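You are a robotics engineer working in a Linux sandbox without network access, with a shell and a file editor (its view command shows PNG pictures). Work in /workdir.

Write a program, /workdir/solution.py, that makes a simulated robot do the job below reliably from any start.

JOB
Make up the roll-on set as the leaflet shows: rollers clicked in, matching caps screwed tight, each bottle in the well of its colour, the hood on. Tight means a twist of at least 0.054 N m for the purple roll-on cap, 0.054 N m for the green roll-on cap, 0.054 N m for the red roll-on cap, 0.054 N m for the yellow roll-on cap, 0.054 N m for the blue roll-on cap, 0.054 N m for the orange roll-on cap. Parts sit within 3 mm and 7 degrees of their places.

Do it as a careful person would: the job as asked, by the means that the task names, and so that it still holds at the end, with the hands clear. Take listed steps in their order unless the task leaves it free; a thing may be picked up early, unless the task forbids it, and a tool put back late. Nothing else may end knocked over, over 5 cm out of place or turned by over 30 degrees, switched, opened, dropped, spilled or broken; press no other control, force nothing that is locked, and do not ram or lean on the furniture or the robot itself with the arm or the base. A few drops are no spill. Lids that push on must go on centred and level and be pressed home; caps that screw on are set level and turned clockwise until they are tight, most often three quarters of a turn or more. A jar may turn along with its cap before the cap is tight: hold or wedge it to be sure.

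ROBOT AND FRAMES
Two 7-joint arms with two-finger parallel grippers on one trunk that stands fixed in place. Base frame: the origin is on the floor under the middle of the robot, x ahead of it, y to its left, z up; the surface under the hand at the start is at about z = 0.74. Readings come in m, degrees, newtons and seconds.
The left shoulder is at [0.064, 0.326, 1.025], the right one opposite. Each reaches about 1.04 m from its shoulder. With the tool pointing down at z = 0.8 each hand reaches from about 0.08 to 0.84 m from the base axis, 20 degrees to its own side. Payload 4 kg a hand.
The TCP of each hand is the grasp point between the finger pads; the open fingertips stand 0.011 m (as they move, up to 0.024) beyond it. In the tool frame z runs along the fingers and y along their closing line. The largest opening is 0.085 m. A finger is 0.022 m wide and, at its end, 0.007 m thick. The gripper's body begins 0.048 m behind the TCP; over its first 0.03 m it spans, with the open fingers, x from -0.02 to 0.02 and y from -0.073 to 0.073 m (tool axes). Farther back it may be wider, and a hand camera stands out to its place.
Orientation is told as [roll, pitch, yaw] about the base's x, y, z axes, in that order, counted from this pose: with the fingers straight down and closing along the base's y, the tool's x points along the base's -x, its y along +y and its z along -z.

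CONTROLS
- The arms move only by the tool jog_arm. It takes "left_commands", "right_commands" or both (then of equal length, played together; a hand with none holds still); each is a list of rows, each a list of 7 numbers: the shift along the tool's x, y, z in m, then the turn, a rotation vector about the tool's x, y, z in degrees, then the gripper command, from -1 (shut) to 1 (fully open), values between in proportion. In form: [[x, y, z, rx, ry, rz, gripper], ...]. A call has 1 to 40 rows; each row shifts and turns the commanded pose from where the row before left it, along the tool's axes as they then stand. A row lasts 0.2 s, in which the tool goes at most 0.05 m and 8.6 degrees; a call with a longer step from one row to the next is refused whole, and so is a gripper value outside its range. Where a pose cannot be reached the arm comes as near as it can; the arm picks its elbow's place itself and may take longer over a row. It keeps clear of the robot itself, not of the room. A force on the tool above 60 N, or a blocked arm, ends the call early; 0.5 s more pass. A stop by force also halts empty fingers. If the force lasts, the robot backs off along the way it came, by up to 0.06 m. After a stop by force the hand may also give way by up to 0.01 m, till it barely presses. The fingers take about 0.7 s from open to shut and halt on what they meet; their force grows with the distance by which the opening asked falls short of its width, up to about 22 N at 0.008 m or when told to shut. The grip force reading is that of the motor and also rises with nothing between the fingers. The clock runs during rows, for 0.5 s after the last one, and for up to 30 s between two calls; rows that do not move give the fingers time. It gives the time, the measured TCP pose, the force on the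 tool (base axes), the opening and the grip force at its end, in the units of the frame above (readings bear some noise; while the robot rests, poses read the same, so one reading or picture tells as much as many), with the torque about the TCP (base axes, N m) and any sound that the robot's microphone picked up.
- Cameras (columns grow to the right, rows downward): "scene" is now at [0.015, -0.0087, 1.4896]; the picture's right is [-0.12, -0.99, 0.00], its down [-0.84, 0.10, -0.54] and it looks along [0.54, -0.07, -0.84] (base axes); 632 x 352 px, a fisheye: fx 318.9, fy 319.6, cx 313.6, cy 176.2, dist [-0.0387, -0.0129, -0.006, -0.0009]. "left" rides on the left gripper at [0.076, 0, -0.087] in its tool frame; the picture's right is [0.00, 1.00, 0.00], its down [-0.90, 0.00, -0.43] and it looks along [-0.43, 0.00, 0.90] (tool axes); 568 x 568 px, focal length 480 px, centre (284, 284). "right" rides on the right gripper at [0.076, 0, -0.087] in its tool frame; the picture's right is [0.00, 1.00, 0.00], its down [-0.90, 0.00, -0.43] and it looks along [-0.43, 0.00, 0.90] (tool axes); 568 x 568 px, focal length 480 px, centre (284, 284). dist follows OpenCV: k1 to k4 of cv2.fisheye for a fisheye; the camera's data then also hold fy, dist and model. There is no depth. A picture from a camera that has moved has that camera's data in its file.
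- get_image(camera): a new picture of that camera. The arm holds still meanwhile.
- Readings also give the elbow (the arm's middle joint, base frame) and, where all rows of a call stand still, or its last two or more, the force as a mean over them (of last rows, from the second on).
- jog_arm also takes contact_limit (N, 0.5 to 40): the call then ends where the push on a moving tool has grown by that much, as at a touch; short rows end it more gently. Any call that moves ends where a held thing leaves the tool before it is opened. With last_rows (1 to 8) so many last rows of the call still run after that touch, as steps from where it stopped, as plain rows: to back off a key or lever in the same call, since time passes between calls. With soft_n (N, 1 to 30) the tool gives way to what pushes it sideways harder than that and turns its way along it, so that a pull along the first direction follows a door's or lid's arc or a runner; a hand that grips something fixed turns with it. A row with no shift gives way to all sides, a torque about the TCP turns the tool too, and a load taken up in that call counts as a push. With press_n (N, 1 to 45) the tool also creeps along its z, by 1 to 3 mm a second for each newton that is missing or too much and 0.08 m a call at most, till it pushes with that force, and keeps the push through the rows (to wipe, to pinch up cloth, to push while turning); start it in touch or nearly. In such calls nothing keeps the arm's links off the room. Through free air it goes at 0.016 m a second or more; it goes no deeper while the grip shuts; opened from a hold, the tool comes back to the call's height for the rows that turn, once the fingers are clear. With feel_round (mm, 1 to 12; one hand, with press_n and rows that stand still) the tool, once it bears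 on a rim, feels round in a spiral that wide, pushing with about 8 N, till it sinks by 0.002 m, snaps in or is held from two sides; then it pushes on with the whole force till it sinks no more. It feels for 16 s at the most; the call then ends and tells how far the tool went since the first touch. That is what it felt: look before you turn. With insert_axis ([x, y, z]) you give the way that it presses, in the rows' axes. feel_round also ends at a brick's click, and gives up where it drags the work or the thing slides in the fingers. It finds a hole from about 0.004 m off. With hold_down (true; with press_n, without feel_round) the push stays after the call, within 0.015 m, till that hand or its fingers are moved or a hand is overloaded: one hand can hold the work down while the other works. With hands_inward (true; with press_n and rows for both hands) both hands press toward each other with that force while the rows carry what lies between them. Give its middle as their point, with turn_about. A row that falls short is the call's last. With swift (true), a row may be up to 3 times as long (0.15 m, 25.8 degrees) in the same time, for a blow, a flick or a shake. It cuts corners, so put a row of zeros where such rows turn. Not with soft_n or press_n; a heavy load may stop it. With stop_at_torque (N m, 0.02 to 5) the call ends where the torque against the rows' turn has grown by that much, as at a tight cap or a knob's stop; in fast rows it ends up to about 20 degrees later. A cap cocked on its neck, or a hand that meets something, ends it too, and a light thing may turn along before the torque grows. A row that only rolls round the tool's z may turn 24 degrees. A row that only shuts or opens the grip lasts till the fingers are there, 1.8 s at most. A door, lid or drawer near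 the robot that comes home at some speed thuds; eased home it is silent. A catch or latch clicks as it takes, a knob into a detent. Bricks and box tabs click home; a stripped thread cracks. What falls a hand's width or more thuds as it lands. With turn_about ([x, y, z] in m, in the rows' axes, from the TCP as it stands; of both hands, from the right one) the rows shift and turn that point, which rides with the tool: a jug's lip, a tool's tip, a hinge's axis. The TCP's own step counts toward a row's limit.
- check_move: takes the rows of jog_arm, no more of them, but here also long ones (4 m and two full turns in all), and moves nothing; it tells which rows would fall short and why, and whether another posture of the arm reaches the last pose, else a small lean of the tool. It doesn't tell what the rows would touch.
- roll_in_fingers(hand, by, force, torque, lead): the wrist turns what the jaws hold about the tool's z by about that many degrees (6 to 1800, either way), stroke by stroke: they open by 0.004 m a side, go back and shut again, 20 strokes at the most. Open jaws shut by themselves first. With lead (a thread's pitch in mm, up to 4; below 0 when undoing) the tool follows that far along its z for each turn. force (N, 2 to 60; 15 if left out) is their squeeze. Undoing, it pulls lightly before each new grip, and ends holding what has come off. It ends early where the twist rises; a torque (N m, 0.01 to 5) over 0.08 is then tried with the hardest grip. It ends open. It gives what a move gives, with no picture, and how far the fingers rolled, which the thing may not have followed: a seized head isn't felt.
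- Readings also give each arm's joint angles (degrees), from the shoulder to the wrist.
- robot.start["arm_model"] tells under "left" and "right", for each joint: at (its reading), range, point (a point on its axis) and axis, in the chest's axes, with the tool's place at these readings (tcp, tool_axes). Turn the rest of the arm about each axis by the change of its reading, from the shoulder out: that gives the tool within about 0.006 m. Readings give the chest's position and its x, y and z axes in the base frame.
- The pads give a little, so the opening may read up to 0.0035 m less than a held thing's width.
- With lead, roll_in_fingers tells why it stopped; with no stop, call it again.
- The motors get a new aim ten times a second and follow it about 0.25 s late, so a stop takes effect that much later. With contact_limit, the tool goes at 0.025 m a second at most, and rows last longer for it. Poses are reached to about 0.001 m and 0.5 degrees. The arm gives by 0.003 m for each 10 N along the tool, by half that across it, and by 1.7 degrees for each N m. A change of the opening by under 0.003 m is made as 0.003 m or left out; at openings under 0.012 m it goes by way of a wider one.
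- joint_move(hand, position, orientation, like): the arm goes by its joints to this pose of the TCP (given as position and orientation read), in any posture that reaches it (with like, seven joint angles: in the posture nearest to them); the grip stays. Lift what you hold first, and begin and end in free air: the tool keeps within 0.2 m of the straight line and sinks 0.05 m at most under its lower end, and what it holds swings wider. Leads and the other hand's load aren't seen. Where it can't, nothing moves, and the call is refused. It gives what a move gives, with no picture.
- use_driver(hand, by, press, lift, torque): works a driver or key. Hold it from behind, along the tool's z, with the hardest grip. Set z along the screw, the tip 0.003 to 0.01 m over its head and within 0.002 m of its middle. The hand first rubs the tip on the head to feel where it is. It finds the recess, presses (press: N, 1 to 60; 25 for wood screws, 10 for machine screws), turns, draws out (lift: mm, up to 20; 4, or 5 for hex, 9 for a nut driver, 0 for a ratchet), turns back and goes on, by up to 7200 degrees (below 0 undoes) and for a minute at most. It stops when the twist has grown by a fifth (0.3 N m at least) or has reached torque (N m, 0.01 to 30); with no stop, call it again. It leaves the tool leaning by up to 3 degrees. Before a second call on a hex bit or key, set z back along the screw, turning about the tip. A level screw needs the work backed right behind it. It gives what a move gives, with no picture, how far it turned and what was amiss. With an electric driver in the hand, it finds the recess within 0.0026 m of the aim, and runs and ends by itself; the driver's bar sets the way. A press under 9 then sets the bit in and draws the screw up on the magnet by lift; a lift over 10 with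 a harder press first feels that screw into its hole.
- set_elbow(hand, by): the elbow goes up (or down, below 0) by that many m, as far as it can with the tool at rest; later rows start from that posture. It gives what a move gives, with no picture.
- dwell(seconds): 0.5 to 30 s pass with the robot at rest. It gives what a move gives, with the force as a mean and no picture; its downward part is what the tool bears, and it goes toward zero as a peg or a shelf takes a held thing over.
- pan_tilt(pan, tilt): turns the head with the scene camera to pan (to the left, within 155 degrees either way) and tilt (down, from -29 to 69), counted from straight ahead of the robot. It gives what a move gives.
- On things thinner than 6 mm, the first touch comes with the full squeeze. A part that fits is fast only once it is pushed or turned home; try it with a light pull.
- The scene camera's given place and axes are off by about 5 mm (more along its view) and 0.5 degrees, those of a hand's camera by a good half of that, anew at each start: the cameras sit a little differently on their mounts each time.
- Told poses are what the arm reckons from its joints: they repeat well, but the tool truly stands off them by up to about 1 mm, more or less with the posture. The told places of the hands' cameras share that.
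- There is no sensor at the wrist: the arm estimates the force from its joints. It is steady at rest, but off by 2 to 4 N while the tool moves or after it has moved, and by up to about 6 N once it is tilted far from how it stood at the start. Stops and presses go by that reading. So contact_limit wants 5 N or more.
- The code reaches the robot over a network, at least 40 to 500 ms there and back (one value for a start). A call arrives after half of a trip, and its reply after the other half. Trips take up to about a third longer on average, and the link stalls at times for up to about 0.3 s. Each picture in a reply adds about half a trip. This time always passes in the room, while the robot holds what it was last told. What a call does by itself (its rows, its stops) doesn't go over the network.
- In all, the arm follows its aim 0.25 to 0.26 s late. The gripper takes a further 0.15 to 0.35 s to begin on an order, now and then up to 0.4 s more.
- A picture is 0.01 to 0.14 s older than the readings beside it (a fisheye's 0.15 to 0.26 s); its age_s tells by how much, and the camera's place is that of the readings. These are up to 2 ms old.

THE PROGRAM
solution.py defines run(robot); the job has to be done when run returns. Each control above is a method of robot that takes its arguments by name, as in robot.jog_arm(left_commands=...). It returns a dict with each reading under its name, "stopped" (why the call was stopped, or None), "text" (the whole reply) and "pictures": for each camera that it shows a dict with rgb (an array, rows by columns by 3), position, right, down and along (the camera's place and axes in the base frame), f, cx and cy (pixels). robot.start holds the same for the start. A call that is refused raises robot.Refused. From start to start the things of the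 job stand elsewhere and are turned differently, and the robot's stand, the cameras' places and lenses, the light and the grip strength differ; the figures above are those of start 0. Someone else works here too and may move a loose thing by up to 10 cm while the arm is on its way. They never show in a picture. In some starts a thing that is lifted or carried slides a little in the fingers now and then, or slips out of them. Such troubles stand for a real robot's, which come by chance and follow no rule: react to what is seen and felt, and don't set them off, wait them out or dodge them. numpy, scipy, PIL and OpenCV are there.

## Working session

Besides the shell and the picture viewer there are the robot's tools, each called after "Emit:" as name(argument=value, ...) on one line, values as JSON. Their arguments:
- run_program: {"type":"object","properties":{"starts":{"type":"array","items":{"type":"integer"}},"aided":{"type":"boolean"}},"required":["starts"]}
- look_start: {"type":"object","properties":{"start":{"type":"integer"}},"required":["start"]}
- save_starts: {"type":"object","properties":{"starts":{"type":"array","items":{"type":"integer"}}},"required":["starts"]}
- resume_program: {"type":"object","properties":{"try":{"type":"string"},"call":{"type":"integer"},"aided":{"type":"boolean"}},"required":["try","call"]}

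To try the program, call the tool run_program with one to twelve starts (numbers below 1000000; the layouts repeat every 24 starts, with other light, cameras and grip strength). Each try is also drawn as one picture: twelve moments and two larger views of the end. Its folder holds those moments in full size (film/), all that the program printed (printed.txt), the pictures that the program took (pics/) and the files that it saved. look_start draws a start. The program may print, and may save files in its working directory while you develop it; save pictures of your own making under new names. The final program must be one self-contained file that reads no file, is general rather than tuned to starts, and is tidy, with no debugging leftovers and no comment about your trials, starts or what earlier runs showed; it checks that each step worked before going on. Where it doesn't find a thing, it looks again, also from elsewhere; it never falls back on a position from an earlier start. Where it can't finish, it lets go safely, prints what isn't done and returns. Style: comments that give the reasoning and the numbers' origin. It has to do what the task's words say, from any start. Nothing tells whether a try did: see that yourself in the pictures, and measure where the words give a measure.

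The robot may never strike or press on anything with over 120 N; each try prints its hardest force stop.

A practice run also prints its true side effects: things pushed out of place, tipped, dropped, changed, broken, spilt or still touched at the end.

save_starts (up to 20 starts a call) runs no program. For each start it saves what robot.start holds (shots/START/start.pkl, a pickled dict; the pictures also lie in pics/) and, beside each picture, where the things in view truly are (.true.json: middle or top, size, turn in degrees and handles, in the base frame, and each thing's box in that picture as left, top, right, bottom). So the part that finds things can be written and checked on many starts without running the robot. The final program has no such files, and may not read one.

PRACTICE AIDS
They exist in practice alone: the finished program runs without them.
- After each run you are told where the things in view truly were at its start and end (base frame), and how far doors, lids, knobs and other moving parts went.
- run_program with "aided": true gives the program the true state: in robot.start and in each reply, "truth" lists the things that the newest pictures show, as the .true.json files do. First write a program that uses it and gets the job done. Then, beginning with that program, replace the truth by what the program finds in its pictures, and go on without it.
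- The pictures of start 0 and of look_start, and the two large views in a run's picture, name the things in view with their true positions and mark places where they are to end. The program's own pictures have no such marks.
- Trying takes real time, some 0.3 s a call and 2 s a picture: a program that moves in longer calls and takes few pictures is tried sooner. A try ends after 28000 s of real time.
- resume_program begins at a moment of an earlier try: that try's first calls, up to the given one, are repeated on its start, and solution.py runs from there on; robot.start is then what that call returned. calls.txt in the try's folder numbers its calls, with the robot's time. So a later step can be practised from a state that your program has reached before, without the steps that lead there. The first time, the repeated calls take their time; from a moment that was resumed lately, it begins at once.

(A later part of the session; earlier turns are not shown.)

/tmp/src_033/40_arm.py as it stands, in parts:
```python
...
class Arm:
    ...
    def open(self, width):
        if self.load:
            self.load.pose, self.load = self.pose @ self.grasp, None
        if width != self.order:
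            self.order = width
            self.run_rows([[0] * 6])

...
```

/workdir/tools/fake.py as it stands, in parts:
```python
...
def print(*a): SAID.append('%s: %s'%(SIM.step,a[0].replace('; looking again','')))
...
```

Emit:
run_program(starts=[60,61,62,63,64,65], aided=false)

```text
start 60: the program ran to its end; ended at 2606 s after 1311 calls; force stops 0; side effects: none; picture: runs/033_start60/film.png
truly, at the start (base frame, m): dark wooden plinth middle [0.674, -0.074, 0.747], turned -90.0 degrees; bamboo well block middle [0.585, -0.087, 0.755], turned -87.0 degrees; purple lavender roll-on bottle middle [0.447, 0.23, 0.771], turned -44.0 degrees; green tea tree roll-on bottle middle [0.71, 0.076, 0.771], turned 42.0 degrees; red rosehip roll-on bottle middle [0.566, 0.198, 0.771], turned -56.0 degrees; yellow chamomile roll-on bottle middle [0.639, 0.15, 0.771], turned -53.0 degrees; blue juniper roll-on bottle middle [0.698, 0.125, 0.771], turned -160.0 degrees; orange neroli roll-on bottle middle [0.625, 0.08, 0.771], turned -57.0 degrees; clear display hood middle [0.765, -0.068, 0.794], turned -94.0 degrees; white roller insert middle [0.723, -0.232, 0.746], turned 81.0 degrees; white roller insert middle [0.527, -0.181, 0.746], turned -29.0 degrees; white roller insert middle [0.503, -0.316, 0.746], turned -61.0 degrees; white roller insert middle [0.498, -0.108, 0.746], turned -144.0 degrees; white roller insert middle [0.472, -0.044, 0.746], turned -154.0 degrees; white roller insert middle [0.779, -0.223, 0.746], turned 120.0 degrees; purple roll-on cap middle [0.446, -0.172, 0.75], turned 20.0 degrees
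truly, at the end (base frame, m): dark wooden plinth middle [0.671, -0.072, 0.747], turned -87.0 degrees; bamboo well block middle [0.671, -0.071, 0.762], turned -87.0 degrees; yellow chamomile roll-on bottle middle [0.672, -0.089, 0.788], turned -56.0 degrees; blue juniper roll-on bottle middle [0.674, -0.124, 0.788], turned -144.0 degrees; orange neroli roll-on bottle middle [0.676, -0.159, 0.788], turned 8.0 degrees; clear display hood middle [0.671, -0.071, 0.808], turned -87.0 degrees; yellow roll-on cap middle [0.672, -0.089, 0.822], turned 172.0 degrees; blue roll-on cap middle [0.674, -0.124, 0.822], turned -172.0 degrees; orange roll-on cap middle [0.676, -0.159, 0.822], turned -178.0 degrees; ring rest middle [0.595, -0.495, 0.748], turned -90.0 degrees; purple scent flask middle [0.65, -0.58, 0.779], turned -90.0 degrees; tall gold cap middle [0.595, -0.68, 0.757], turned -90.0 degrees
calls 1311 |

start 61: the program ran to its end; ended at 2777 s after 1387 calls; force stops 0; side effects: none; picture: runs/033_start61/film.png
truly, at the start (base frame, m): dark wooden plinth middle [0.676, -0.083, 0.747], turned -93.0 degrees; bamboo well block middle [0.598, -0.108, 0.755], turned -87.0 degrees; purple lavender roll-on bottle middle [0.652, 0.223, 0.771], turned -133.0 degrees; green tea tree roll-on bottle middle [0.755, 0.15, 0.771], turned -78.0 degrees; red rosehip roll-on bottle middle [0.695, 0.227, 0.771], turned -97.0 degrees; yellow chamomile roll-on bottle middle [0.656, 0.143, 0.771], turned -154.0 degrees; blue juniper roll-on bottle middle [0.762, 0.106, 0.771], turned -25.0 degrees; orange neroli roll-on bottle middle [0.47, 0.129, 0.771], turned -52.0 degrees; clear display hood middle [0.793, -0.109, 0.794], turned -89.0 degrees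; white roller insert middle [0.726, -0.244, 0.746], turned -38.0 degrees; white roller insert middle [0.408, -0.313, 0.746], turned 124.0 degrees; white roller insert middle [0.502, -0.093, 0.746], turned -168.0 degrees; white roller insert middle [0.747, -0.31, 0.746], turned -117.0 degrees; white roller insert middle [0.457, -0.232, 0.746], turned 178.0 degrees; white roller insert middle [0.601, -0.292, 0.746], turned 177.0 degrees; purple roll-on cap middle [0.524, -0.026, 0.75], turned -94.0 degrees
truly, at the end (base frame, m): dark wooden plinth middle [0.675, -0.082, 0.747], turned -92.0 degrees; bamboo well block middle [0.675, -0.082, 0.762], turned -92.0 degrees; yellow chamomile roll-on bottle middle [0.674, -0.1, 0.788], turned -154.0 degrees; blue juniper roll-on bottle middle [0.673, -0.135, 0.788], turned 74.0 degrees; orange neroli roll-on bottle middle [0.672, -0.17, 0.788], turned 31.0 degrees; clear display hood middle [0.674, -0.083, 0.808], turned 88.0 degrees; yellow roll-on cap middle [0.674, -0.1, 0.822], turned 178.0 degrees; blue roll-on cap middle [0.673, -0.135, 0.822], turned 180.0 degrees; orange roll-on cap middle [0.672, -0.17, 0.822], turned 169.0 degrees; ring rest middle [0.595, -0.495, 0.748], turned -90.0 degrees; purple scent flask middle [0.65, -0.58, 0.779], turned -90.0 degrees; tall gold cap middle [0.595, -0.68, 0.757], turned -90.0 degrees
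calls 1387 | the block is not seated; looking again

start 62: the program ran to its end; ended at 3037 s after 1341 calls; force stops 0; side effects: none; picture: runs/033_start62/film.png
truly, at the start (base frame, m): dark wooden plinth middle [0.615, -0.082, 0.747], turned -83.0 degrees; bamboo well block middle [0.535, -0.346, 0.755], turned 82.0 degrees; purple lavender roll-on bottle middle [0.606, 0.124, 0.771], turned 42.0 degrees; green tea tree roll-on bottle middle [0.616, 0.082, 0.771], turned 180.0 degrees; red rosehip roll-on bottle middle [0.481, 0.016, 0.771], turned 116.0 degrees; yellow chamomile roll-on bottle middle [0.568, 0.272, 0.771], turned 97.0 degrees; blue juniper roll-on bottle middle [0.645, 0.205, 0.771], turned -64.0 degrees; orange neroli roll-on bottle middle [0.505, 0.171, 0.771], turned -4.0 degrees; clear display hood middle [0.715, -0.083, 0.794], turned -94.0 degrees; white roller insert middle [0.415, -0.087, 0.746], turned 166.0 degrees; white roller insert middle [0.752, -0.243, 0.746], turned 152.0 degrees; white roller insert middle [0.654, -0.421, 0.746], turned 127.0 degrees; white roller insert middle [0.54, -0.079, 0.746], turned -111.0 degrees; white roller insert middle [0.482, -0.103, 0.746], turned -134.0 degrees; white roller insert middle [0.543, -0.121, 0.746], turned -167.0 degrees; purple roll-on cap middle [0.535, -0.029, 0.75], turned -48.0 degrees
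truly, at the end (base frame, m): dark wooden plinth middle [0.619, -0.081, 0.747], turned -83.0 degrees; bamboo well block middle [0.619, -0.082, 0.762], turned -83.0 degrees; yellow chamomile roll-on bottle middle [0.622, -0.099, 0.788], turned -164.0 degrees; blue juniper roll-on bottle middle [0.626, -0.134, 0.788], turned -116.0 degrees; orange neroli roll-on bottle middle [0.63, -0.169, 0.788], turned 88.0 degrees; clear display hood middle [0.619, -0.083, 0.808], turned -83.0 degrees; yellow roll-on cap middle [0.622, -0.099, 0.822], turned -159.0 degrees; blue roll-on cap middle [0.626, -0.134, 0.822], turned -179.0 degrees; orange roll-on cap middle [0.63, -0.169, 0.822], turned 174.0 degrees; ring rest middle [0.545, -0.495, 0.748], turned -90.0 degrees; purple scent flask middle [0.6, -0.58, 0.779], turned -90.0 degrees; purple tester lipstick middle [0.622, 0.586, 0.777], turned -98.0 degrees; roller holder middle [0.625, -0.315, 0.747], turned -90.0 degrees
calls 1341 | the fingers did not get the roller; look

start 63: the program ran to its end; ended at 2742 s after 1378 calls; force stops 0; side effects: none; picture: runs/033_start63/film.png
truly, at the start (base frame, m): dark wooden plinth middle [0.703, -0.075, 0.747], turned -86.0 degrees; bamboo well block middle [0.596, -0.028, 0.755], turned -93.0 degrees; purple lavender roll-on bottle middle [0.772, -0.055, 0.771], turned -54.0 degrees; green tea tree roll-on bottle middle [0.722, 0.143, 0.771], turned 123.0 degrees; red rosehip roll-on bottle middle [0.714, 0.209, 0.771], turned 45.0 degrees; yellow chamomile roll-on bottle middle [0.415, 0.058, 0.771], turned -29.0 degrees; blue juniper roll-on bottle middle [0.732, 0.093, 0.771], turned 133.0 degrees; orange neroli roll-on bottle middle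 [0.773, 0.151, 0.771], turned -32.0 degrees; clear display hood middle [0.835, -0.09, 0.794], turned -90.0 degrees; white roller insert middle [0.788, -0.387, 0.746], turned -30.0 degrees; white roller insert middle [0.743, -0.225, 0.746], turned 83.0 degrees; white roller insert middle [0.625, -0.282, 0.746], turned 78.0 degrees; white roller insert middle [0.773, -0.147, 0.746], turned -152.0 degrees; white roller insert middle [0.549, -0.168, 0.746], turned -153.0 degrees; purple roll-on cap middle [0.441, -0.328, 0.75], turned 155.0 degrees; green roll-on cap middle [0.518, 0.029, 0.75], turned -113.0 degrees
truly, at the end (base frame, m): dark wooden plinth middle [0.703, -0.075, 0.747], turned -85.0 degrees; bamboo well block middle [0.703, -0.075, 0.762], turned -85.0 degrees; red rosehip roll-on bottle middle [0.701, -0.057, 0.788], turned 3.0 degrees; yellow chamomile roll-on bottle middle [0.705, -0.092, 0.788], turned 62.0 degrees; blue juniper roll-on bottle middle [0.707, -0.127, 0.788], turned 151.0 degrees; orange neroli roll-on bottle middle [0.711, -0.162, 0.788], turned 8.0 degrees; clear display hood middle [0.703, -0.075, 0.808], turned 95.0 degrees; purple roll-on cap middle [0.695, 0.012, 0.822], turned -179.0 degrees; green roll-on cap middle [0.699, -0.023, 0.822], turned -170.0 degrees; red roll-on cap middle [0.701, -0.057, 0.822], turned -177.0 degrees; yellow roll-on cap middle [0.705, -0.092, 0.822], turned 177.0 degrees; blue roll-on cap middle [0.707, -0.127, 0.822], turned 180.0 degrees; orange roll-on cap middle [0.711, -0.162, 0.822], turned -173.0 degrees; ring rest middle [0.645, -0.495, 0.748], turned -90.0 degrees
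calls 1378 | the orange bottle is nowhere to be seen;

start 64: the program ran to its end; ended at 2715 s after 1386 calls; force stops 0; side effects: none; picture: runs/033_start64/film.png
truly, at the start (base frame, m): dark wooden plinth middle [0.625, 0.01, 0.747], turned -90.0 degrees; bamboo well block middle [0.464, -0.023, 0.755], turned 114.0 degrees; purple lavender roll-on bottle middle [0.79, 0.385, 0.771], turned 98.0 degrees; green tea tree roll-on bottle middle [0.53, 0.244, 0.771], turned -72.0 degrees; red rosehip roll-on bottle middle [0.66, 0.168, 0.771], turned 176.0 degrees; yellow chamomile roll-on bottle middle [0.533, 0.159, 0.771], turned 76.0 degrees; blue juniper roll-on bottle middle [0.486, 0.171, 0.771], turned -2.0 degrees; orange neroli roll-on bottle middle [0.612, 0.256, 0.771], turned -93.0 degrees; clear display hood middle [0.745, 0.026, 0.794], turned -89.0 degrees; white roller insert middle [0.515, -0.251, 0.746], turned -99.0 degrees; white roller insert middle [0.502, -0.194, 0.746], turned -178.0 degrees; white roller insert middle [0.763, -0.238, 0.746], turned 158.0 degrees; white roller insert middle [0.72, -0.172, 0.746], turned -62.0 degrees; purple roll-on cap middle [0.467, -0.249, 0.75], turned 22.0 degrees; green roll-on cap middle [0.667, 0.221, 0.75], turned -108.0 degrees; red roll-on cap middle [0.453, 0.249, 0.75], turned -50.0 degrees
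truly, at the end (base frame, m): dark wooden plinth middle [0.625, 0.01, 0.747], turned -90.0 degrees; bamboo well block middle [0.625, 0.01, 0.762], turned -90.0 degrees; purple lavender roll-on bottle middle [0.626, 0.097, 0.788], turned 99.0 degrees; green tea tree roll-on bottle middle [0.625, 0.063, 0.788], turned 17.0 degrees; red rosehip roll-on bottle middle [0.624, 0.028, 0.788], turned -100.0 degrees; yellow chamomile roll-on bottle middle [0.625, -0.007, 0.788], turned 167.0 degrees; orange neroli roll-on bottle middle [0.624, -0.077, 0.788], turned -12.0 degrees; clear display hood middle [0.625, 0.009, 0.808], turned -91.0 degrees; purple roll-on cap middle [0.626, 0.097, 0.822], turned -168.0 degrees; green roll-on cap middle [0.625, 0.063, 0.822], turned -179.0 degrees; red roll-on cap middle [0.624, 0.028, 0.822], turned 175.0 degrees; yellow roll-on cap middle [0.625, -0.007, 0.822], turned 171.0 degrees; blue roll-on cap middle [0.625, -0.042, 0.822], turned 170.0 degrees; orange roll-on cap middle [0.624, -0.077, 0.822], turned -180.0 degrees; black spray button middle [0.522, -0.52, 0.746], turned -90.0 degrees; white neck ring middle [0.545, -0.395, 0.756], turned -90.0 degrees
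calls 1386 | the fingers did not get the roller; look

start 65: the program ran to its end; ended at 2912 s after 1288 calls; force stops 0; side effects: none; picture: runs/033_start65/film.png
truly, at the start (base frame, m): dark wooden plinth middle [0.675, -0.14, 0.747], turned -90.0 degrees; bamboo well block middle [0.597, -0.171, 0.755], turned -84.0 degrees; purple lavender roll-on bottle middle [0.624, 0.049, 0.771], turned -146.0 degrees; green tea tree roll-on bottle middle [0.554, 0.002, 0.771], turned 38.0 degrees; red rosehip roll-on bottle middle [0.751, 0.121, 0.771], turned -28.0 degrees; yellow chamomile roll-on bottle middle [0.703, 0.131, 0.771], turned 97.0 degrees; blue juniper roll-on bottle middle [0.498, -0.24, 0.771], turned 2.0 degrees; orange neroli roll-on bottle middle [0.682, 0.024, 0.771], turned -109.0 degrees; clear display hood middle [0.795, -0.13, 0.794], turned -85.0 degrees; white roller insert middle [0.758, -0.28, 0.746], turned -124.0 degrees; white roller insert middle [0.405, -0.323, 0.746], turned 92.0 degrees; white roller insert middle [0.744, -0.377, 0.746], turned -83.0 degrees; white roller insert middle [0.527, -0.074, 0.746], turned -56.0 degrees; white roller insert middle [0.526, -0.316, 0.746], turned 162.0 degrees; white roller insert middle [0.587, -0.383, 0.746], turned 90.0 degrees; purple roll-on cap middle [0.805, -0.327, 0.75], turned 176.0 degrees
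truly, at the end (base frame, m): dark wooden plinth middle [0.679, -0.14, 0.747], turned -90.0 degrees; bamboo well block middle [0.679, -0.141, 0.762], turned -90.0 degrees; yellow chamomile roll-on bottle middle [0.678, -0.158, 0.788], turned -169.0 degrees; blue juniper roll-on bottle middle [0.679, -0.193, 0.788], turned 90.0 degrees; orange neroli roll-on bottle middle [0.679, -0.228, 0.788], turned -11.0 degrees; clear display hood middle [0.679, -0.14, 0.808], turned -90.0 degrees; yellow roll-on cap middle [0.678, -0.158, 0.822], turned 175.0 degrees; blue roll-on cap middle [0.679, -0.193, 0.822], turned 175.0 degrees; orange roll-on cap middle [0.679, -0.228, 0.822], turned -159.0 degrees; ring rest middle [0.595, -0.545, 0.748], turned -90.0 degrees; purple tester lipstick middle [0.672, 0.536, 0.777], turned -98.0 degrees; purple scent flask middle [0.65, -0.63, 0.779], turned -90.0 degrees
calls 1288 |
```

```bash
cd /workdir; for k in 60 61 62 63 64 65; do echo "== $k"; grep -E '!!|  > |hood sees|plan.*hood' runs/033_start$k/notes.txt | cut -c1-200; grep -A40 '^fit hood' runs/033_start$k/notes.txt | grep -E 'down|lowered' | tr '\n' ';'; echo; done; ls runs/033_start60 | grep -v state | head -20
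```

```text
== 60
  plan hood (0.765,-0.068) right (180, 20, 0) cost 3.4
  hood sees 0.20
  down [1277] 21.8;  down [1287] 21.8;  down [1293] 21.9;  down [1299] 21.9;  down [1305] -1.2;  lowered [1305] [-0.  -0.2 -1.2];
== 61
  !! [120] the block is not seated
  > the block is not seated; looking again
  plan ASIDE (0.56,0.20) hood (0.793,-0.110) right (180, 20, -8) cost 7.5
  plan hood (0.560,0.200) right (180, 10, 0) cost 0.5
  hood sees 0.31
  down [1381] -0.7;  lowered [1381] [-0.5 -1.4 -0.7];
== 62
  !! [413] the fingers did not get the roller
  > the fingers did not get the roller; looking again
  !! [788] joint_move was refused: it found no way there; nothing moved
  plan hood (0.716,-0.082) right (0, 0, 0) cost 0.0
  hood sees 0.31
  down [1335] 2.5;  lowered [1335] [0.3 0.5 2.5];
== 63
  !! [284] the orange bottle is nowhere to be seen
  > the orange bottle is nowhere to be seen; looking again
  plan ASIDE (0.52,0.20) hood (0.834,-0.089) right (180, 10, -16) cost 13.3
  plan hood (0.520,0.200) right (0, 10, 0) cost 0.5
  hood sees 0.33
  down [1372] -1.2;  lowered [1372] [ 0.1 -0.9 -1.2];
== 64
  !! [474] the fingers did not get the roller
  > the fingers did not get the roller; looking again
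  !! [1011] joint_move was refused: it found no way there; nothing moved
  plan hood (0.745,0.025) left (0, 20, 0) cost 2.4
  hood sees 0.25
  down [1373] 21.3;  down [1380] -1.3;  lowered [1380] [-1.7 -0.4 -1.3];
== 65
  plan ASIDE (0.56,0.12) hood (0.795,-0.131) right (180, 10, -8) cost 2.8
  plan hood (0.560,0.120) right (0, 0, 0) cost 0.0
  hood sees 0.34
  down [1282] 0.8;  lowered [1282] [0.1 0.  0.8];
calls.txt
film
film.png
foreign78.npy
log.pkl
notes.txt
pics
printed.txt
solution.py
```

View /workdir/runs/033_start60/film.png

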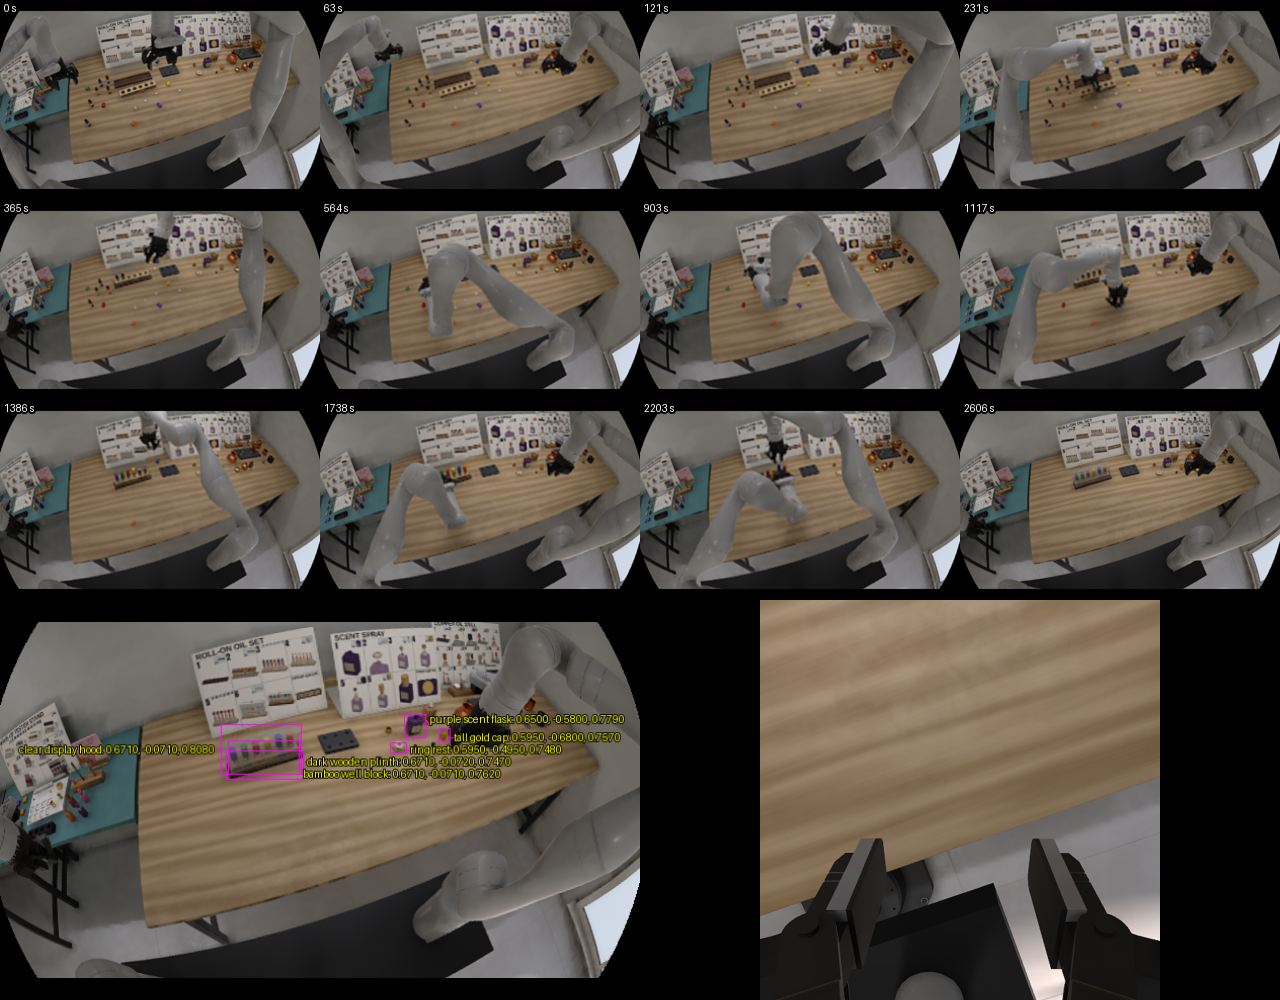

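```bash
cd /workdir; sed -n 1,45p runs/033_start61/notes.txt | cut -c1-190 | grep -v stock; for k in 60 62 65; do echo "== $k"; awk '/^(fit|press|tighten|survey)/{step=$1" "$2" "$3} /align/{s=$0; gsub(/[\[\]]/," ",s); split(s,a," "); if (sqrt(a[4]^2+a[5]^2)>1.6 || a[8]>0.5 || a[8]<-0.5) print step": "$0}' runs/033_start$k/notes.txt | cut -c1-140; done
```

```text
survey   (call 0, t=0, real 0, cpu 1)
  missed []
  lead 0.00
  lead -0.14
  lead 0.07
  lead 0.02
  lead 0.48
  lead 0.00
fit block None  (call 77, t=135, real 210, cpu 50)
  locate [83] block contrast 0.77 
  align [88] moved [-0.1  0.3 -0.1] yaw -0.03 contrast 0.48 
  plan block (0.598,-0.108) right (0, 0, 0) cost 0.0
  locate [94] block contrast 0.71 
  down [112] 1.9
  lowered [112] [0.2 0.7 1.9]
  align [120] moved [-0.1  0.3  0. ] yaw 0.01 contrast 0.43 
  !! [120] the block is not seated
  > the block is not seated; looking again
survey   (call 123, t=247, real 288, cpu 52)
  missed []
  landings [('block', array([ 0.7, -0. ,  0.8]), np.float32(0.87)), ('block', array([0.7, 0. , 0.8]), np.float32(0.71)), ('block', array([ 0.7, -0.1,  0.8]), np.float32(0.69)), ('block', arr
  lead 0.18
  lead 0.05
  lead -0.01
  lead -0.18
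  lead 0.16
  lead -0.08
fit block None  (call 196, t=364, real 425, cpu 103)
  plan ASIDE (0.36,0.00) block (0.679,-0.025) right (180, 0, 0) cost 0.2
  locate [202] block contrast 0.75 
fit block None  (call 217, t=430, real 460, cpu 105)
  locate [228] block contrast 0.93 
  align [236] moved [-1.1  0.6 -0.1] yaw 0.16 contrast 0.52 
  plan block (0.360,0.001) right (180, 0, 0) cost 1.0
  locate [242] block contrast 0.72 
  down [261] 0.1
  lowered [261] [-0.1 -0.2  0.1]
  align [269] moved [-0.1  1.2  0.5] yaw 0.15 contrast 0.45 
fit bottle purple  (call 269, t=530, real 522, cpu 107)
  plan purple bottle (0.652,0.223) left (0, 0, 0) cost 0.0
  locate [278] purple bottle contrast 0.51 
  align [292] moved [-0.1 -1.  -0.1] yaw -0.00 contrast 0.59 
  down [298] 0.0
== 60
fit block None:   align [98] moved [-0.5 -5.9 -0. ] yaw 0.17 contrast 0.79 
fit cap purple:   align [689] moved [-0.9 -1.4 -0.2] yaw 0.00 contrast 0.41 
fit cap green:   align [731] moved [-3.7  0.1 -0. ] yaw -0.00 contrast 0.48 
fit cap red:   align [776] moved [ 1.5  0.7 -0.1] yaw 0.00 contrast 0.47 
fit cap yellow:   align [817] moved [-1.8  0.9 -0. ] yaw 0.00 contrast 0.74 
fit cap blue:   align [886] moved [1.9 0.4 0. ] yaw 0.00 contrast 0.43 
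fit cap orange:   align [927] moved [1.8 0.3 0.1] yaw 0.00 contrast 0.51 
tighten cap purple:   align [945] moved [-7.9 -0.5  0.2] yaw 0.00 contrast 0.78 
tighten cap green:   align [1004] moved [ 2.4 -1.3 -0.1] yaw -0.00 contrast 0.73 
tighten cap yellow:   align [1101] moved [ 2.4  0.1 -0.2] yaw 0.00 contrast 0.83 
tighten cap blue:   align [1166] moved [1.3 1.3 0.6] yaw 0.00 contrast 0.50 
fit hood None:   align [1249] moved [-2.2  1.2 -0.1] yaw 2.21 contrast 0.70 
== 62
fit roller purple:   align [326] moved [ 2.2 -0.5 -0.6] yaw -0.00 contrast 0.70 
fit roller green:   align [373] moved [-1.8  0.5  0.1] yaw -0.00 contrast 0.62 
fit roller orange:   align [692] moved [ 0.5 -1.6  0.2] yaw -0.00 contrast 0.83 
tighten cap purple:   align [1015] moved [-1.5 -0.7  0.2] yaw -0.00 contrast 0.69 
tighten cap green:   align [1053] moved [-1.8 -0.7  0.7] yaw -0.00 contrast 0.78 
tighten cap red:   align [1117] moved [ 1.7  0.6 -3. ] yaw -0.00 contrast 0.73 
tighten cap red:   align [1134] moved [ 1.9  0.6 -0.5] yaw -0.00 contrast 0.71 
tighten cap yellow:   align [1149] moved [3.  0.1 0.1] yaw -0.00 contrast 0.88 
== 65
fit roller purple:   align [330] moved [ 2.6  0.8 -0.4] yaw -0.00 contrast 0.81 
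fit roller green:   align [378] moved [-1.6 -0.2  0.1] yaw -0.00 contrast 0.74 
tighten cap purple:   align [956] moved [ 1.6 -0.2 -0.2] yaw -0.00 contrast 0.76 
```

```bash
cd /workdir; awk '/^fit cap purple/{p=1} /^tighten cap green/{p=0} p' runs/033_start60/notes.txt | grep -v -E 'lead|stock|roll_in' | cut -c1-170; cat /tmp/lg.py
```

```text
fit cap purple  (call 653, t=1072, real 1039, cpu 95)
  locate [659] purple cap contrast 0.72 
  plan purple cap (0.446,-0.172) left (0, -12, 0) cost 0.2
  locate [669] purple cap contrast 0.80 
  table [677] 0.2 (vision -0.6)
  align [689] moved [-0.9 -1.4 -0.2] yaw 0.00 contrast 0.41 
  inhand [691] w=0.0197 c0 0.04 c 0.49 shift [ 0.8  0.  -3.5] spin -0.1 | 
  down [695] -0.3
  lowered [695] [ 0.7  0.3 -0.3]
fit cap green  (call 697, t=1150, real 1111, cpu 97)
  locate [704] green cap contrast 0.62 
  plan green cap (0.701,0.220) left (0, -12, 0) cost 0.2
  locate [711] green cap contrast 0.68 
  table [719] 0.2 (vision 0.1)
  align [731] moved [-3.7  0.1 -0. ] yaw -0.00 contrast 0.48 
  inhand [733] w=0.0201 c0 0.17 c 0.21 shift [ 1.9  0.  -2.2] spin 9.4 | 
  down [737] 0.2
  lowered [737] [ 0.1 -0.6  0.2]
fit cap red  (call 739, t=1214, real 1190, cpu 100)
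  locate [745] red cap contrast 0.68 
  plan red cap (0.544,0.129) right (0, -12, 0) cost 0.1
  locate [756] red cap contrast 0.70 
  table [764] 0.1 (vision -0.3)
  align [776] moved [ 1.5  0.7 -0.1] yaw 0.00 contrast 0.47 
  inhand [778] w=0.0197 c0 -0.00 c 0.55 shift [-1.7  0.  -1.5] spin -7.4 | 
  down [782] 0.3
  lowered [782] [0.  1.1 0.3]
fit cap yellow  (call 784, t=1294, real 1276, cpu 102)
  locate [790] yellow cap contrast 0.73 
  plan yellow cap (0.572,-0.270) right (0, -12, 0) cost 0.1
  locate [797] yellow cap contrast 0.78 
  table [806] 0.2 (vision -0.8)
  align [817] moved [-1.8  0.9 -0. ] yaw 0.00 contrast 0.74 
  inhand [819] w=0.0201 c0 0.13 c 0.70 shift [ 0.7 -0.   0.6] spin -1.5 | 
  down [823] -0.7
  lowered [823] [ 0.1  0.3 -0.7]
fit cap blue  (call 825, t=1356, real 1322, cpu 105)
  locate [832] blue cap contrast 0.58 
  plan ASIDE (0.52,0.00) blue cap (0.776,-0.270) right (0, 10, 0) cost 5.3
  locate [839] blue cap contrast 0.67 
  table [847] 0.1 (vision 0.2)
fit cap blue  (call 859, t=1427, real 1368, cpu 109)
  plan blue cap (0.508,0.000) right (0, -12, 0) cost 0.1
  locate [866] blue cap contrast 0.72 
  table [875] 0.3 (vision 0.8)
  align [886] moved [1.9 0.4 0. ] yaw 0.00 contrast 0.43 
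  inhand [888] w=0.0197 c0 0.18 c 0.25 shift [-0.8 -0.   0.2] spin 1.3 | 
  down [892] 1.1
  lowered [892] [-0.2  0.8  1.1]
fit cap orange  (call 894, t=1479, real 1411, cpu 112)
  locate [900] orange cap contrast 0.79 
  plan orange cap (0.383,-0.011) right (0, -12, 0) cost 0.1
  locate [907] orange cap contrast 0.80 
  table [915] 0.1 (vision -0.2)
  align [927] moved [1.8 0.3 0.1] yaw 0.00 contrast 0.51 
  inhand [929] w=0.0201 c0 0.67 c 0.66 shift [ 1.4  0.  -2. ] spin 4.1 | 
  down [936] 0.4
  lowered [936] [0.1 0.4 0.4]
tighten cap purple  (call 938, t=1543, real 1458, cpu 115)
  align [945] moved [-7.9 -0.5  0.2] yaw 0.00 contrast 0.78 
  align [963] moved [-1.1  0.5 -2.1] yaw 0.00 contrast 0.73 
  align [981] moved [-1.   0.5 -1.4] yaw 0.00 contrast 0.67 
exec(open('/workdir/tools/off.py').read())
d=sys.argv[1]; L=readlog(d)
for n in range(int(sys.argv[2]),int(sys.argv[3])):
    name,k,r=L[n]
    if isinstance(r,str): print(n,name,r); continue
    h=k.get('hand') or k.get('camera') or ('left' if 'left_commands' in k else 'right')
    if h+'_position' not in r: print(n,name); continue
    print(n,name[:9],h[0],'t=%.1f'%r['t'],{a:b for a,b in k.items() if a in('contact_limit','by')} or '',len(k.get(h+'_commands',[])),np.array(r[h+'_position']),r[h+'_orientation'],r[h+'_wrist_force'],r[h+'_width'],(r['stopped'] or '')[:50],[l for l in r['text'].split('\n') if 'heard' in l] or '')
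```

```bash
cd /workdir; export OMP_NUM_THREADS=1; python /tmp/lg.py 033_start60 686 700 | cut -c1-190;  python /tmp/lg.py 033_start60 728 740 | cut -c1-190; awk '/^fit roller purple/{p=1} /^fit cap purple/{p=0} p' runs/033_start60/notes.txt | grep -E '^fit|^press|align|down' | cut -c1-120
```

```text
686 jog_arm l t=1136.9  2 [0.5856 0.0484 0.8442] [0.4, 78.2, -179.1] [-0.4, -2.4, -1.4] 0.0197  
687 get_image
688 jog_arm l t=1138.6  4 [ 0.5855 -0.0214  0.8448] [-0.5, 77.9, -179.9] [1.0, -3.7, -0.8] 0.0197  
689 get_image
690 jog_arm l t=1140.4  4 [0.6583 0.0131 0.8614] [-0.4, 77.9, -179.8] [-1.5, -3.5, -2.9] 0.0197  
691 get_image
692 jog_arm l t=1141.7  2 [0.6573 0.0123 0.8557] [0.3, 78.3, -179.1] [-1.2, -4.6, -1.1] 0.0197  
693 jog_arm l t=1142.7  2 [0.6573 0.0128 0.8545] [1.2, 77.8, -178.6] [0.2, -3.7, -0.5] 0.0197  
694 jog_arm l t=1143.8  2 [0.6581 0.0129 0.8515] [-0.5, 78.0, -179.8] [0.0, -4.0, -2.2] 0.0197  
695 jog_arm l t=1147.0 {'contact_limit': 6} 13 [0.6584 0.0131 0.8322] [0.1, 78.4, -179.2] [-0.5, -4.2, 1.0] 0.0197 stopped in row 13 (left hand): the force on the to 
696 jog_arm l t=1148.2  1 [0.6583 0.0131 0.832 ] [0.1, 78.4, -179.3] [0.0, -4.3, -0.4] 0.0265  
697 jog_arm l t=1150.1  6 [0.6096 0.0122 0.8423] [0.3, 78.4, -179.1] [0.7, -3.7, -2.1] 0.0265  
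698 jog_arm l t=1151.3  3 [0.6094 0.0125 0.8723] [0.2, 78.4, -179.1] [-1.0, -3.9, -2.3] 0.0265  
699 joint_mov l t=1154.0  0 [ 0.6989 -0.0616  0.969 ] [62.3, 46.3, -124.3] [0.5, -3.8, -2.5] 0.0265  
728 jog_arm l t=1200.4  2 [0.5852 0.0122 0.8444] [-0.6, 78.0, -179.9] [0.1, -4.9, -1.4] 0.0201  
729 get_image
730 jog_arm l t=1202.1  4 [ 0.5855 -0.0583  0.8439] [-0.8, 78.0, 179.9] [-0.1, -4.4, -0.9] 0.0201  
731 get_image
732 jog_arm l t=1203.9  4 [ 0.6558 -0.022   0.8615] [1.3, 77.9, -178.4] [0.4, -3.4, -1.2] 0.0201  
733 get_image
734 jog_arm l t=1205.2  2 [ 0.6555 -0.0226  0.8552] [-1.1, 78.1, 179.3] [0.4, -4.9, -2.8] 0.0201  
735 jog_arm l t=1206.2  2 [ 0.6545 -0.022   0.8539] [0.6, 77.9, -178.8] [1.1, -4.1, -2.0] 0.0201  
736 jog_arm l t=1207.2  2 [ 0.6554 -0.0225  0.8513] [0.6, 77.9, -178.8] [0.1, -4.6, -2.4] 0.0201  
737 jog_arm l t=1210.7 {'contact_limit': 6} 13 [ 0.6553 -0.0227  0.8324] [-1.0, 78.2, 179.4] [0.2, -4.2, -1.6] 0.0201 stopped in row 13 (left hand): the force on the to 
738 jog_arm l t=1211.9  1 [ 0.6553 -0.0227  0.8322] [-1.0, 78.2, 179.4] [0.3, -4.5, -2.5] 0.0269  
739 jog_arm l t=1213.7  6 [ 0.6068 -0.0231  0.8425] [-0.8, 78.3, 179.6] [-0.1, -5.3, -2.3] 0.0269  
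fit roller purple  (call 314, t=526, real 509, cpu 63)
  align [341] moved [0.7 0.2 0. ] yaw 0.00 contrast 0.71 
  down [346] 1.5
press roller purple  (call 348, t=578, real 550, cpu 65)
fit roller green  (call 358, t=593, real 563, cpu 65)
  align [387] moved [-0.   0.4  0.4] yaw -0.00 contrast 0.65 
  down [393] 1.2
press roller green  (call 395, t=654, real 611, cpu 68)
fit roller red  (call 405, t=669, real 630, cpu 69)
  align [433] moved [0.3 0.1 0.7] yaw 0.00 contrast 0.70 
  down [440] 1.9
press roller red  (call 442, t=728, real 684, cpu 71)
fit roller yellow  (call 452, t=744, real 703, cpu 72)
  align [480] moved [ 0.8 -0.3  0. ] yaw 0.00 contrast 0.91 
  down [486] 1.7
press roller yellow  (call 488, t=801, real 769, cpu 74)
fit roller blue  (call 498, t=816, real 789, cpu 75)
fit roller blue  (call 528, t=868, real 841, cpu 80)
  align [555] moved [-0.1  0.8  0.4] yaw 0.00 contrast 0.74 
  down [561] 1.5
press roller blue  (call 563, t=921, real 906, cpu 82)
fit roller orange  (call 573, t=936, real 926, cpu 83)
fit roller orange  (call 605, t=1000, real 983, cpu 92)
  align [632] moved [0.8 0.3 0.1] yaw 0.00 contrast 0.77 
  down [640] 2.6
press roller orange  (call 642, t=1055, real 1026, cpu 94)
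```

```bash
cd /workdir; cat src/10_geometry.py; cat src/*.py > /tmp/clean.py; python -m pyflakes /tmp/clean.py 2>&1 | head; grep -n -i -E 'trial|start [0-9]|earlier|debug|truth|open\(.*["'"'"']|run [0-9]' /tmp/clean.py | cut -c1-150
```

```text
# ---------------------------------------------------------------- geometry

def turn(axis, degrees):
    return Rotation.from_euler(axis, degrees, degrees=True).as_matrix()


def wrap(degrees):
    return (degrees + 180) % 360 - 180


def level_way(heading):
    return np.array([math.cos(math.radians(heading)), math.sin(math.radians(heading)), 0.0])


def heading_of(vector):
    return math.degrees(math.atan2(vector[1], vector[0]))


class Pose:
    """A place and three axes (the columns of R)."""

    def __init__(self, p, R=np.eye(3)):
        self.p = np.array(p, float)
        self.R = R

    def __matmul__(self, other):
        return Pose(self.p + self.R @ other.p, self.R @ other.R)

    def __add__(self, shift):
        return Pose(self.p + shift, self.R)

    def inverse(self):
        return Pose(-self.R.T @ self.p, self.R.T)

    def apply(self, points):
        return points @ self.R.T + self.p

    @property
    def yaw(self):
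        return heading_of(self.R[:, 0])


def standing(x, y, z, yaw=0.0):
    return Pose([x, y, z], turn("z", yaw))


def lying(x, y, z, heading):
    """A round part on its side; its own z, which is up in the set, points along the heading."""
    return Pose([x, y, z], turn("z", heading) @ turn("y", 90))


def level_motion(before, after):
    """The shift and turn on the table that take one pose to another."""
    R = turn("z", heading_of((after.R @ before.R.T)[:, 0]))
    return Pose((after.p - R @ before.p) * [1, 1, 0], R)


def tool_axes(heading, tilt=0.0, roll=0.0):
    """Tilt 0 points down with the camera toward the heading; tilt 90 is level with the camera on top."""
    return turn("yxz", [-tilt, roll, heading]) @ np.diag([1.0, -1, -1])


# The robot counts its angles from this pose of the tool.
TOOL_ZERO = np.diag([-1.0, 1, -1])
# A frame for the tool in which its closing line is upright: what slides between the pads moves level in it.
SLIDING = Pose([0, 0, 0], turn("x", 90))


def axes_from_angles(angles):
    return turn("xyz", angles) @ TOOL_ZERO


def angles_from_axes(R):
    """Roll, pitch and yaw; roll is worked out last, so a level tool (pitch 90) is no special case."""
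    M = R @ TOOL_ZERO
    yaw = heading_of(M[:, 0])
    pitch = math.degrees(math.atan2(-M[2, 0], math.hypot(M[0, 0], M[1, 0])))
    rest = (turn("z", yaw) @ turn("y", pitch)).T @ M
    return [math.degrees(math.atan2(rest[2, 1], rest[1, 1])), pitch, yaw]


def ring(radius, height=0.0, count=32):
    a = np.linspace(0, 2 * np.pi, count, endpoint=False)
    return np.c_[radius * np.cos(a), radius * np.sin(a), np.full(count, height)]


def lathe(*profile):
    """Points on a round solid, from (height, radius) pairs in mm."""
    return np.vstack([ring(r / 1000, h / 1000) for h, r in profile])


def lattice(xs, ys, zs, pitch):
    """Points that fill a box, its corners included."""
    ticks = [np.linspace(a, b, int(math.ceil(abs(b - a) / pitch)) + 1) for a, b in (xs, ys, zs)]
    return np.array(list(itertools.product(*ticks)))


def box_points(size, pitch=1.0):
    return lattice((-size[0] / 2, size[0] / 2), (-size[1] / 2, size[1] / 2), (0, size[2]), pitch)


class Chain:
    """An arm as shoulder, elbow and wrist. That is within a centimetre of the real one:
    enough to choose postures and to check paths."""

    def __init__(self, start, name):
        model = start["arm_model"][name]
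        point, axis, tcp = np.array(model["point"]), np.array(model["axis"]), np.array(model["tcp"])
        self.shoulder = np.array(start["chest position"]) + [point[0, 0], point[0, 1], point[1, 2]]
        links = np.array([UP, point[3] - point[1], point[5] - point[3], tcp - point[5]])
        self.upper, self.fore, self.hand = np.linalg.norm(links[1:], axis=1)
        self.sign = np.ones(7)
        self.sign[::2] = np.sign((links * axis[::2]).sum(1))
        self.limit = np.array(model["range"])[:, 1]
        # 3 mm short of straight leaves the elbow bent by 10 degrees.
        self.reach = self.upper + self.fore - 0.003

    def forward(self, joints):
        """Elbows, wrists, TCPs and tool axes for rows of joint angles."""
        a = np.atleast_2d(joints) * self.sign
        first = turn("ZY", a[:, :2])
        second = first @ turn("ZY", a[:, 2:4])
        third = second @ turn("ZYZ", a[:, 4:])
        elbow = self.shoulder + self.upper * first[:, :, 2]
        wrist = elbow + self.fore * second[:, :, 2]
        return elbow, wrist, wrist + self.hand * third[:, :, 2], third * [-1, -1, 1]

    def stretch(self, pose):
        return np.linalg.norm(pose.p - self.hand * pose.R[:, 2] - self.shoulder)

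    def postures(self, pose):
        """All joint angles within range that give the pose, with the elbow above the arm's line and off the trunk."""
        span = self.stretch(pose)
        if not 0.27 < span < self.reach:
            return np.zeros((0, 7))
        wrist = pose.p - self.hand * pose.R[:, 2]
        line = (wrist - self.shoulder) / span
        rise = UP - line * line[2]
        rise /= np.linalg.norm(rise)
        foot = (self.upper ** 2 - self.fore ** 2 + span ** 2) / (2 * span)
        swivel = np.radians(np.arange(-60, 61, 2.0))[:, None]
        elbow = self.shoulder + foot * line + math.sqrt(self.upper ** 2 - foot ** 2) * (
            np.cos(swivel) * rise + np.sin(swivel) * np.cross(line, rise))
        upper, fore = (elbow - self.shoulder) / self.upper, (wrist - elbow) / self.fore
        hinge = np.cross(upper, fore)
        hinge /= np.linalg.norm(hinge, axis=1)[:, None]
        a1 = np.arctan2(upper[:, 1], upper[:, 0])
        across = np.c_[-np.sin(a1), np.cos(a1), 0 * a1]
        a3 = np.arctan2((np.cross(across, hinge) * upper).sum(1), (across * hinge).sum(1))
        arm = np.c_[a1, np.arccos(upper[:, 2]), a3, np.arccos((upper * fore).sum(1))]
        M = np.stack([np.cross(hinge, fore), hinge, fore], 1) @ (pose.R * [-1, -1, 1])
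        hand = np.c_[np.arctan2(M[:, 1, 2], M[:, 0, 2]), np.arccos(np.clip(M[:, 2, 2], -1, 1)),
                     np.arctan2(M[:, 2, 1], -M[:, 2, 0])]
        flipped = hand * [1, -1, 1] + [np.pi, 0, np.pi]
        joints = wrap(np.degrees(np.r_[np.c_[arm, hand], np.c_[arm, flipped]]) * self.sign)
        clear = np.tile(self.off_trunk(elbow, wrist, pose.p) > 0.015, 2)
        return joints[clear & (abs(joints) < self.limit - 4).all(1)]

    @staticmethod
    def off_trunk(elbow, wrist, tcp):
        """How far the forearm and the hand keep outside a column that takes in the trunk and the head."""
        limbs = np.array(np.broadcast_arrays(elbow, (elbow + wrist) / 2, wrist, (wrist + tcp) / 2, tcp))
        return np.hypot(limbs[..., 0] + 0.07, limbs[..., 1]).min(0) - 0.135

    def strain(self, joints):
        """How awkward postures are: elbow swung out, forearm twisted, joints near their ends."""
        near_end = np.maximum(0, 18 - (self.limit - abs(joints)))
        return ((joints[..., 2] / 50) ** 2 + (joints[..., 4] / 80) ** 2 + (near_end ** 2).sum(-1) / 50
                + np.maximum(0, 25 - joints[..., 3]) ** 2 / 100)

    def posture(self, pose, near=None):
        """The easiest posture for the pose, or the one nearest to given angles; None if there is none."""
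        joints = self.postures(pose)
        if not len(joints):
            return None
        cost = self.strain(joints) if near is None else ((joints - near) ** 2).sum(1)
        return joints[cost.argmin()]

    def within_reach(self, pose):
        """The pose, leaned toward the shoulder about the TCP as far as the reach asks for."""
        axis = np.cross(pose.R[:, 2], pose.p - self.shoulder)
        axis /= np.linalg.norm(axis)
        for lean in range(60):
            leaned = Pose(pose.p, Rotation.from_rotvec(axis * lean, degrees=True).as_matrix() @ pose.R)
            if self.stretch(leaned) < self.reach - 0.002:
                break
        return leaned


def tip_length(opening):
    """How far the fingertips stand beyond the TCP: they swing on 57 mm links."""
    return 0.0103 + math.sqrt(0.0571 ** 2 - (opening / 2 - 0.0049) ** 2) - 0.043


def finger_boxes(opening):
    """(x, y, z) ranges, in tool axes, of the tip, root and links of both fingers."""
    tip, half = tip_length(opening), opening / 2
    boxes = [((-0.011, 0.011), (half, half + 0.008), (tip - 0.018, tip)),
             ((-0.0125, 0.0125), (half, half + 0.014), (tip - 0.04, tip - 0.018)),
             ((-0.019, 0.019), (half, half + 0.032), (tip - 0.065, tip - 0.04)),
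             ((-0.02, 0.02), (0.0, max(0.064, half + 0.032)), (-0.09, -0.05))]
    return boxes + [(x, (-y[1], -y[0]), z) for x, y, z in boxes]


@functools.lru_cache(64)
def hand_points(opening):
    """The hand from fingertips to wrist joint, with the camera's housing."""
    fingers = [lattice(*box, 0.008 if box[2][1] > -0.005 else 0.016) for box in finger_boxes(opening)]
    body = [ring(0.04 if z > -0.14 else 0.047, z, 12) for z in np.arange(-0.085, -0.35, -0.03)]
    camera = lattice((0.045, 0.095), (-0.047, 0.047), (-0.12, -0.075), 0.025)
    return np.vstack(fingers + body + [camera])


python3.13: No module named pyflakes
600:        trials = lattice((-1, 1), (-1, 1), (-1, 1), 0.17)
602:        votes = -1e-6 * abs(trials).sum(1)
607:            index = np.clip(np.rint((trials @ motion - offsets[0]) * 2), 0, len(offsets) - 1).astype(int)
609:        x, y, a = trials[votes.argmax()] @ spans
636:            def misfit(trial):
637:                pose = place((trial * spread)[:-1])
638:                return trial[-1] * spread[-1] + np.concatenate([
1830:        for trial in tools:
1831:            heights.append(self.touch_down(arm, trial, entry, sure))
```

```bash
cd /workdir; for k in 60 61 62 63 64 65; do echo "== $k"; grep -o "\['.*heard[^]]*\]" runs/033_start$k/notes.txt | sort | uniq -c; grep roll_in runs/033_start$k/notes.txt | grep -c -i torque; done; grep roll_in runs/033_start62/notes.txt | cut -c1-200 | head -30
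cat > /tmp/unused.py <<'E'
import ast,re,sys
s=open(sys.argv[1]).read(); t=ast.parse(s)
names=set()
for n in ast.walk(t):
    if isinstance(n,(ast.FunctionDef,ast.ClassDef)): names.add(n.name)
    if isinstance(n,ast.Name) and isinstance(n.ctx,ast.Store): names.add(n.id)
    if isinstance(n,ast.Attribute) and isinstance(n.ctx,ast.Store): names.add(n.attr)
    if isinstance(n,ast.arg): names.add(n.arg)
    if isinstance(n,ast.alias): names.add(n.asname or n.name)
loads=set(n.id for n in ast.walk(t) if isinstance(n,ast.Name) and isinstance(n.ctx,ast.Load))|set(n.attr for n in ast.walk(t) if isinstance(n,ast.Attribute) and isinstance(n.ctx,ast.Load))
print('unused',sorted(names-loads))
import builtins
print('undefined',sorted(n.id for n in ast.walk(t) if isinstance(n,ast.Name) and isinstance(n.ctx,ast.Load) and n.id not in names and not hasattr(builtins,n.id)))
E
python /tmp/unused.py /tmp/clean.py
```

```text
== 60
      6 ['heard: snap']
12
== 61
      6 ['heard: snap']
12
== 62
      6 ['heard: snap']
12
== 63
      6 ['heard: snap']
12
== 64
      6 ['heard: snap']
12
== 65
      6 ['heard: snap']
12
     [1022 roll_in_fingers]   z=0.8686 F=[-2.6, 1.1, -0.2] 360.0
     [1023 roll_in_fingers] the twist at the wrist rose to the torque asked for  z=0.8659 F=[-2.0, 0.2, 0.0] 322.0
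     [1024 roll_in_fingers] the twist at the wrist rose to the torque asked for  z=0.8663 F=[-2.7, -0.5, -1.1] 2.0
     [1077 roll_in_fingers]   z=0.8653 F=[0.6, -1.3, -0.7] 360.0
     [1078 roll_in_fingers] the twist at the wrist rose to the torque asked for  z=0.8632 F=[-0.4, -0.5, -1.2] 350.0
     [1079 roll_in_fingers] the twist at the wrist rose to the torque asked for  z=0.8633 F=[0.7, -1.1, -0.8] 2.0
     [1125 roll_in_fingers]   z=0.8647 F=[-0.2, -1.0, -0.7] 360.0
     [1126 roll_in_fingers] the twist at the wrist rose to the torque asked for  z=0.8626 F=[0.4, -1.3, -1.0] 322.0
     [1127 roll_in_fingers] the twist at the wrist rose to the torque asked for  z=0.8626 F=[1.4, -0.2, -2.0] 2.0
     [1176 roll_in_fingers]   z=0.8657 F=[1.1, -0.7, -0.5] 360.0
     [1177 roll_in_fingers] the twist at the wrist rose to the torque asked for  z=0.8643 F=[0.6, -0.9, -1.5] 351.0
     [1178 roll_in_fingers] the twist at the wrist rose to the torque asked for  z=0.8646 F=[0.8, -0.4, -1.3] 2.0
     [1223 roll_in_fingers]   z=0.8675 F=[0.2, -0.4, -1.0] 360.0
     [1224 roll_in_fingers] the twist at the wrist rose to the torque asked for  z=0.8658 F=[1.3, -0.6, -0.7] 322.0
     [1225 roll_in_fingers] the twist at the wrist rose to the torque asked for  z=0.8661 F=[-0.1, -0.4, -1.4] 2.0
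     [1276 roll_in_fingers]   z=0.8659 F=[1.2, -0.3, -1.2] 360.0
     [1277 roll_in_fingers] the twist at the wrist rose to the torque asked for  z=0.8621 F=[0.6, -0.2, -0.4] 322.0
     [1278 roll_in_fingers] the twist at the wrist rose to the torque asked for  z=0.8622 F=[0.9, 0.0, -0.6] 2.0
unused ['_', '__add__', '__init__', '__lt__', '__matmul__', '__str__', 'fit', 'press', 'run', 'tighten']
undefined ['refusal', 'trouble', 'trouble']
```

```bash
cd /workdir; cat > /tmp/e3.py <<'E'
import re
for f,pairs in (('src/30_vision.py',[(r'\btrials\b','moves'),(r'\btrial\b','guess')]),('src/60_job.py',[(r'\btrial\b','stepped')])):
    s=open(f).read()
    for a,b in pairs: s=re.sub(a,b,s)
    open(f,'w').write(s)
E
python /tmp/e3.py; diff -r /tmp/src_033 src | grep '^>' ; cat src/*.py > solution.py; python -c "import ast;ast.parse(open('solution.py').read())" && OMP_NUM_THREADS=1 python -c "import solution; print(solution.run)"; tail -5 solution.py; wc -l solution.py; md5sum solution.py; cp -r src /tmp/src_034
```

```text
>         moves = lattice((-1, 1), (-1, 1), (-1, 1), 0.17)
>         votes = -1e-6 * abs(moves).sum(1)
>             index = np.clip(np.rint((moves @ motion - offsets[0]) * 2), 0, len(offsets) - 1).astype(int)
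>         x, y, a = moves[votes.argmax()] @ spans
>             def misfit(guess):
>                 pose = place((guess * spread)[:-1])
>                 return guess[-1] * spread[-1] + np.concatenate([
>         for stepped in tools:
>             heights.append(self.touch_down(arm, stepped, entry, sure))
<function run at 0x7f8114b7df80>
            print(f"not done: {action} the {Thing(kind, None, colour)}")


def run(robot):
    Job(robot).work()
2090 solution.py
774854f807e5aaaa175aec1f352c677d  solution.py
```

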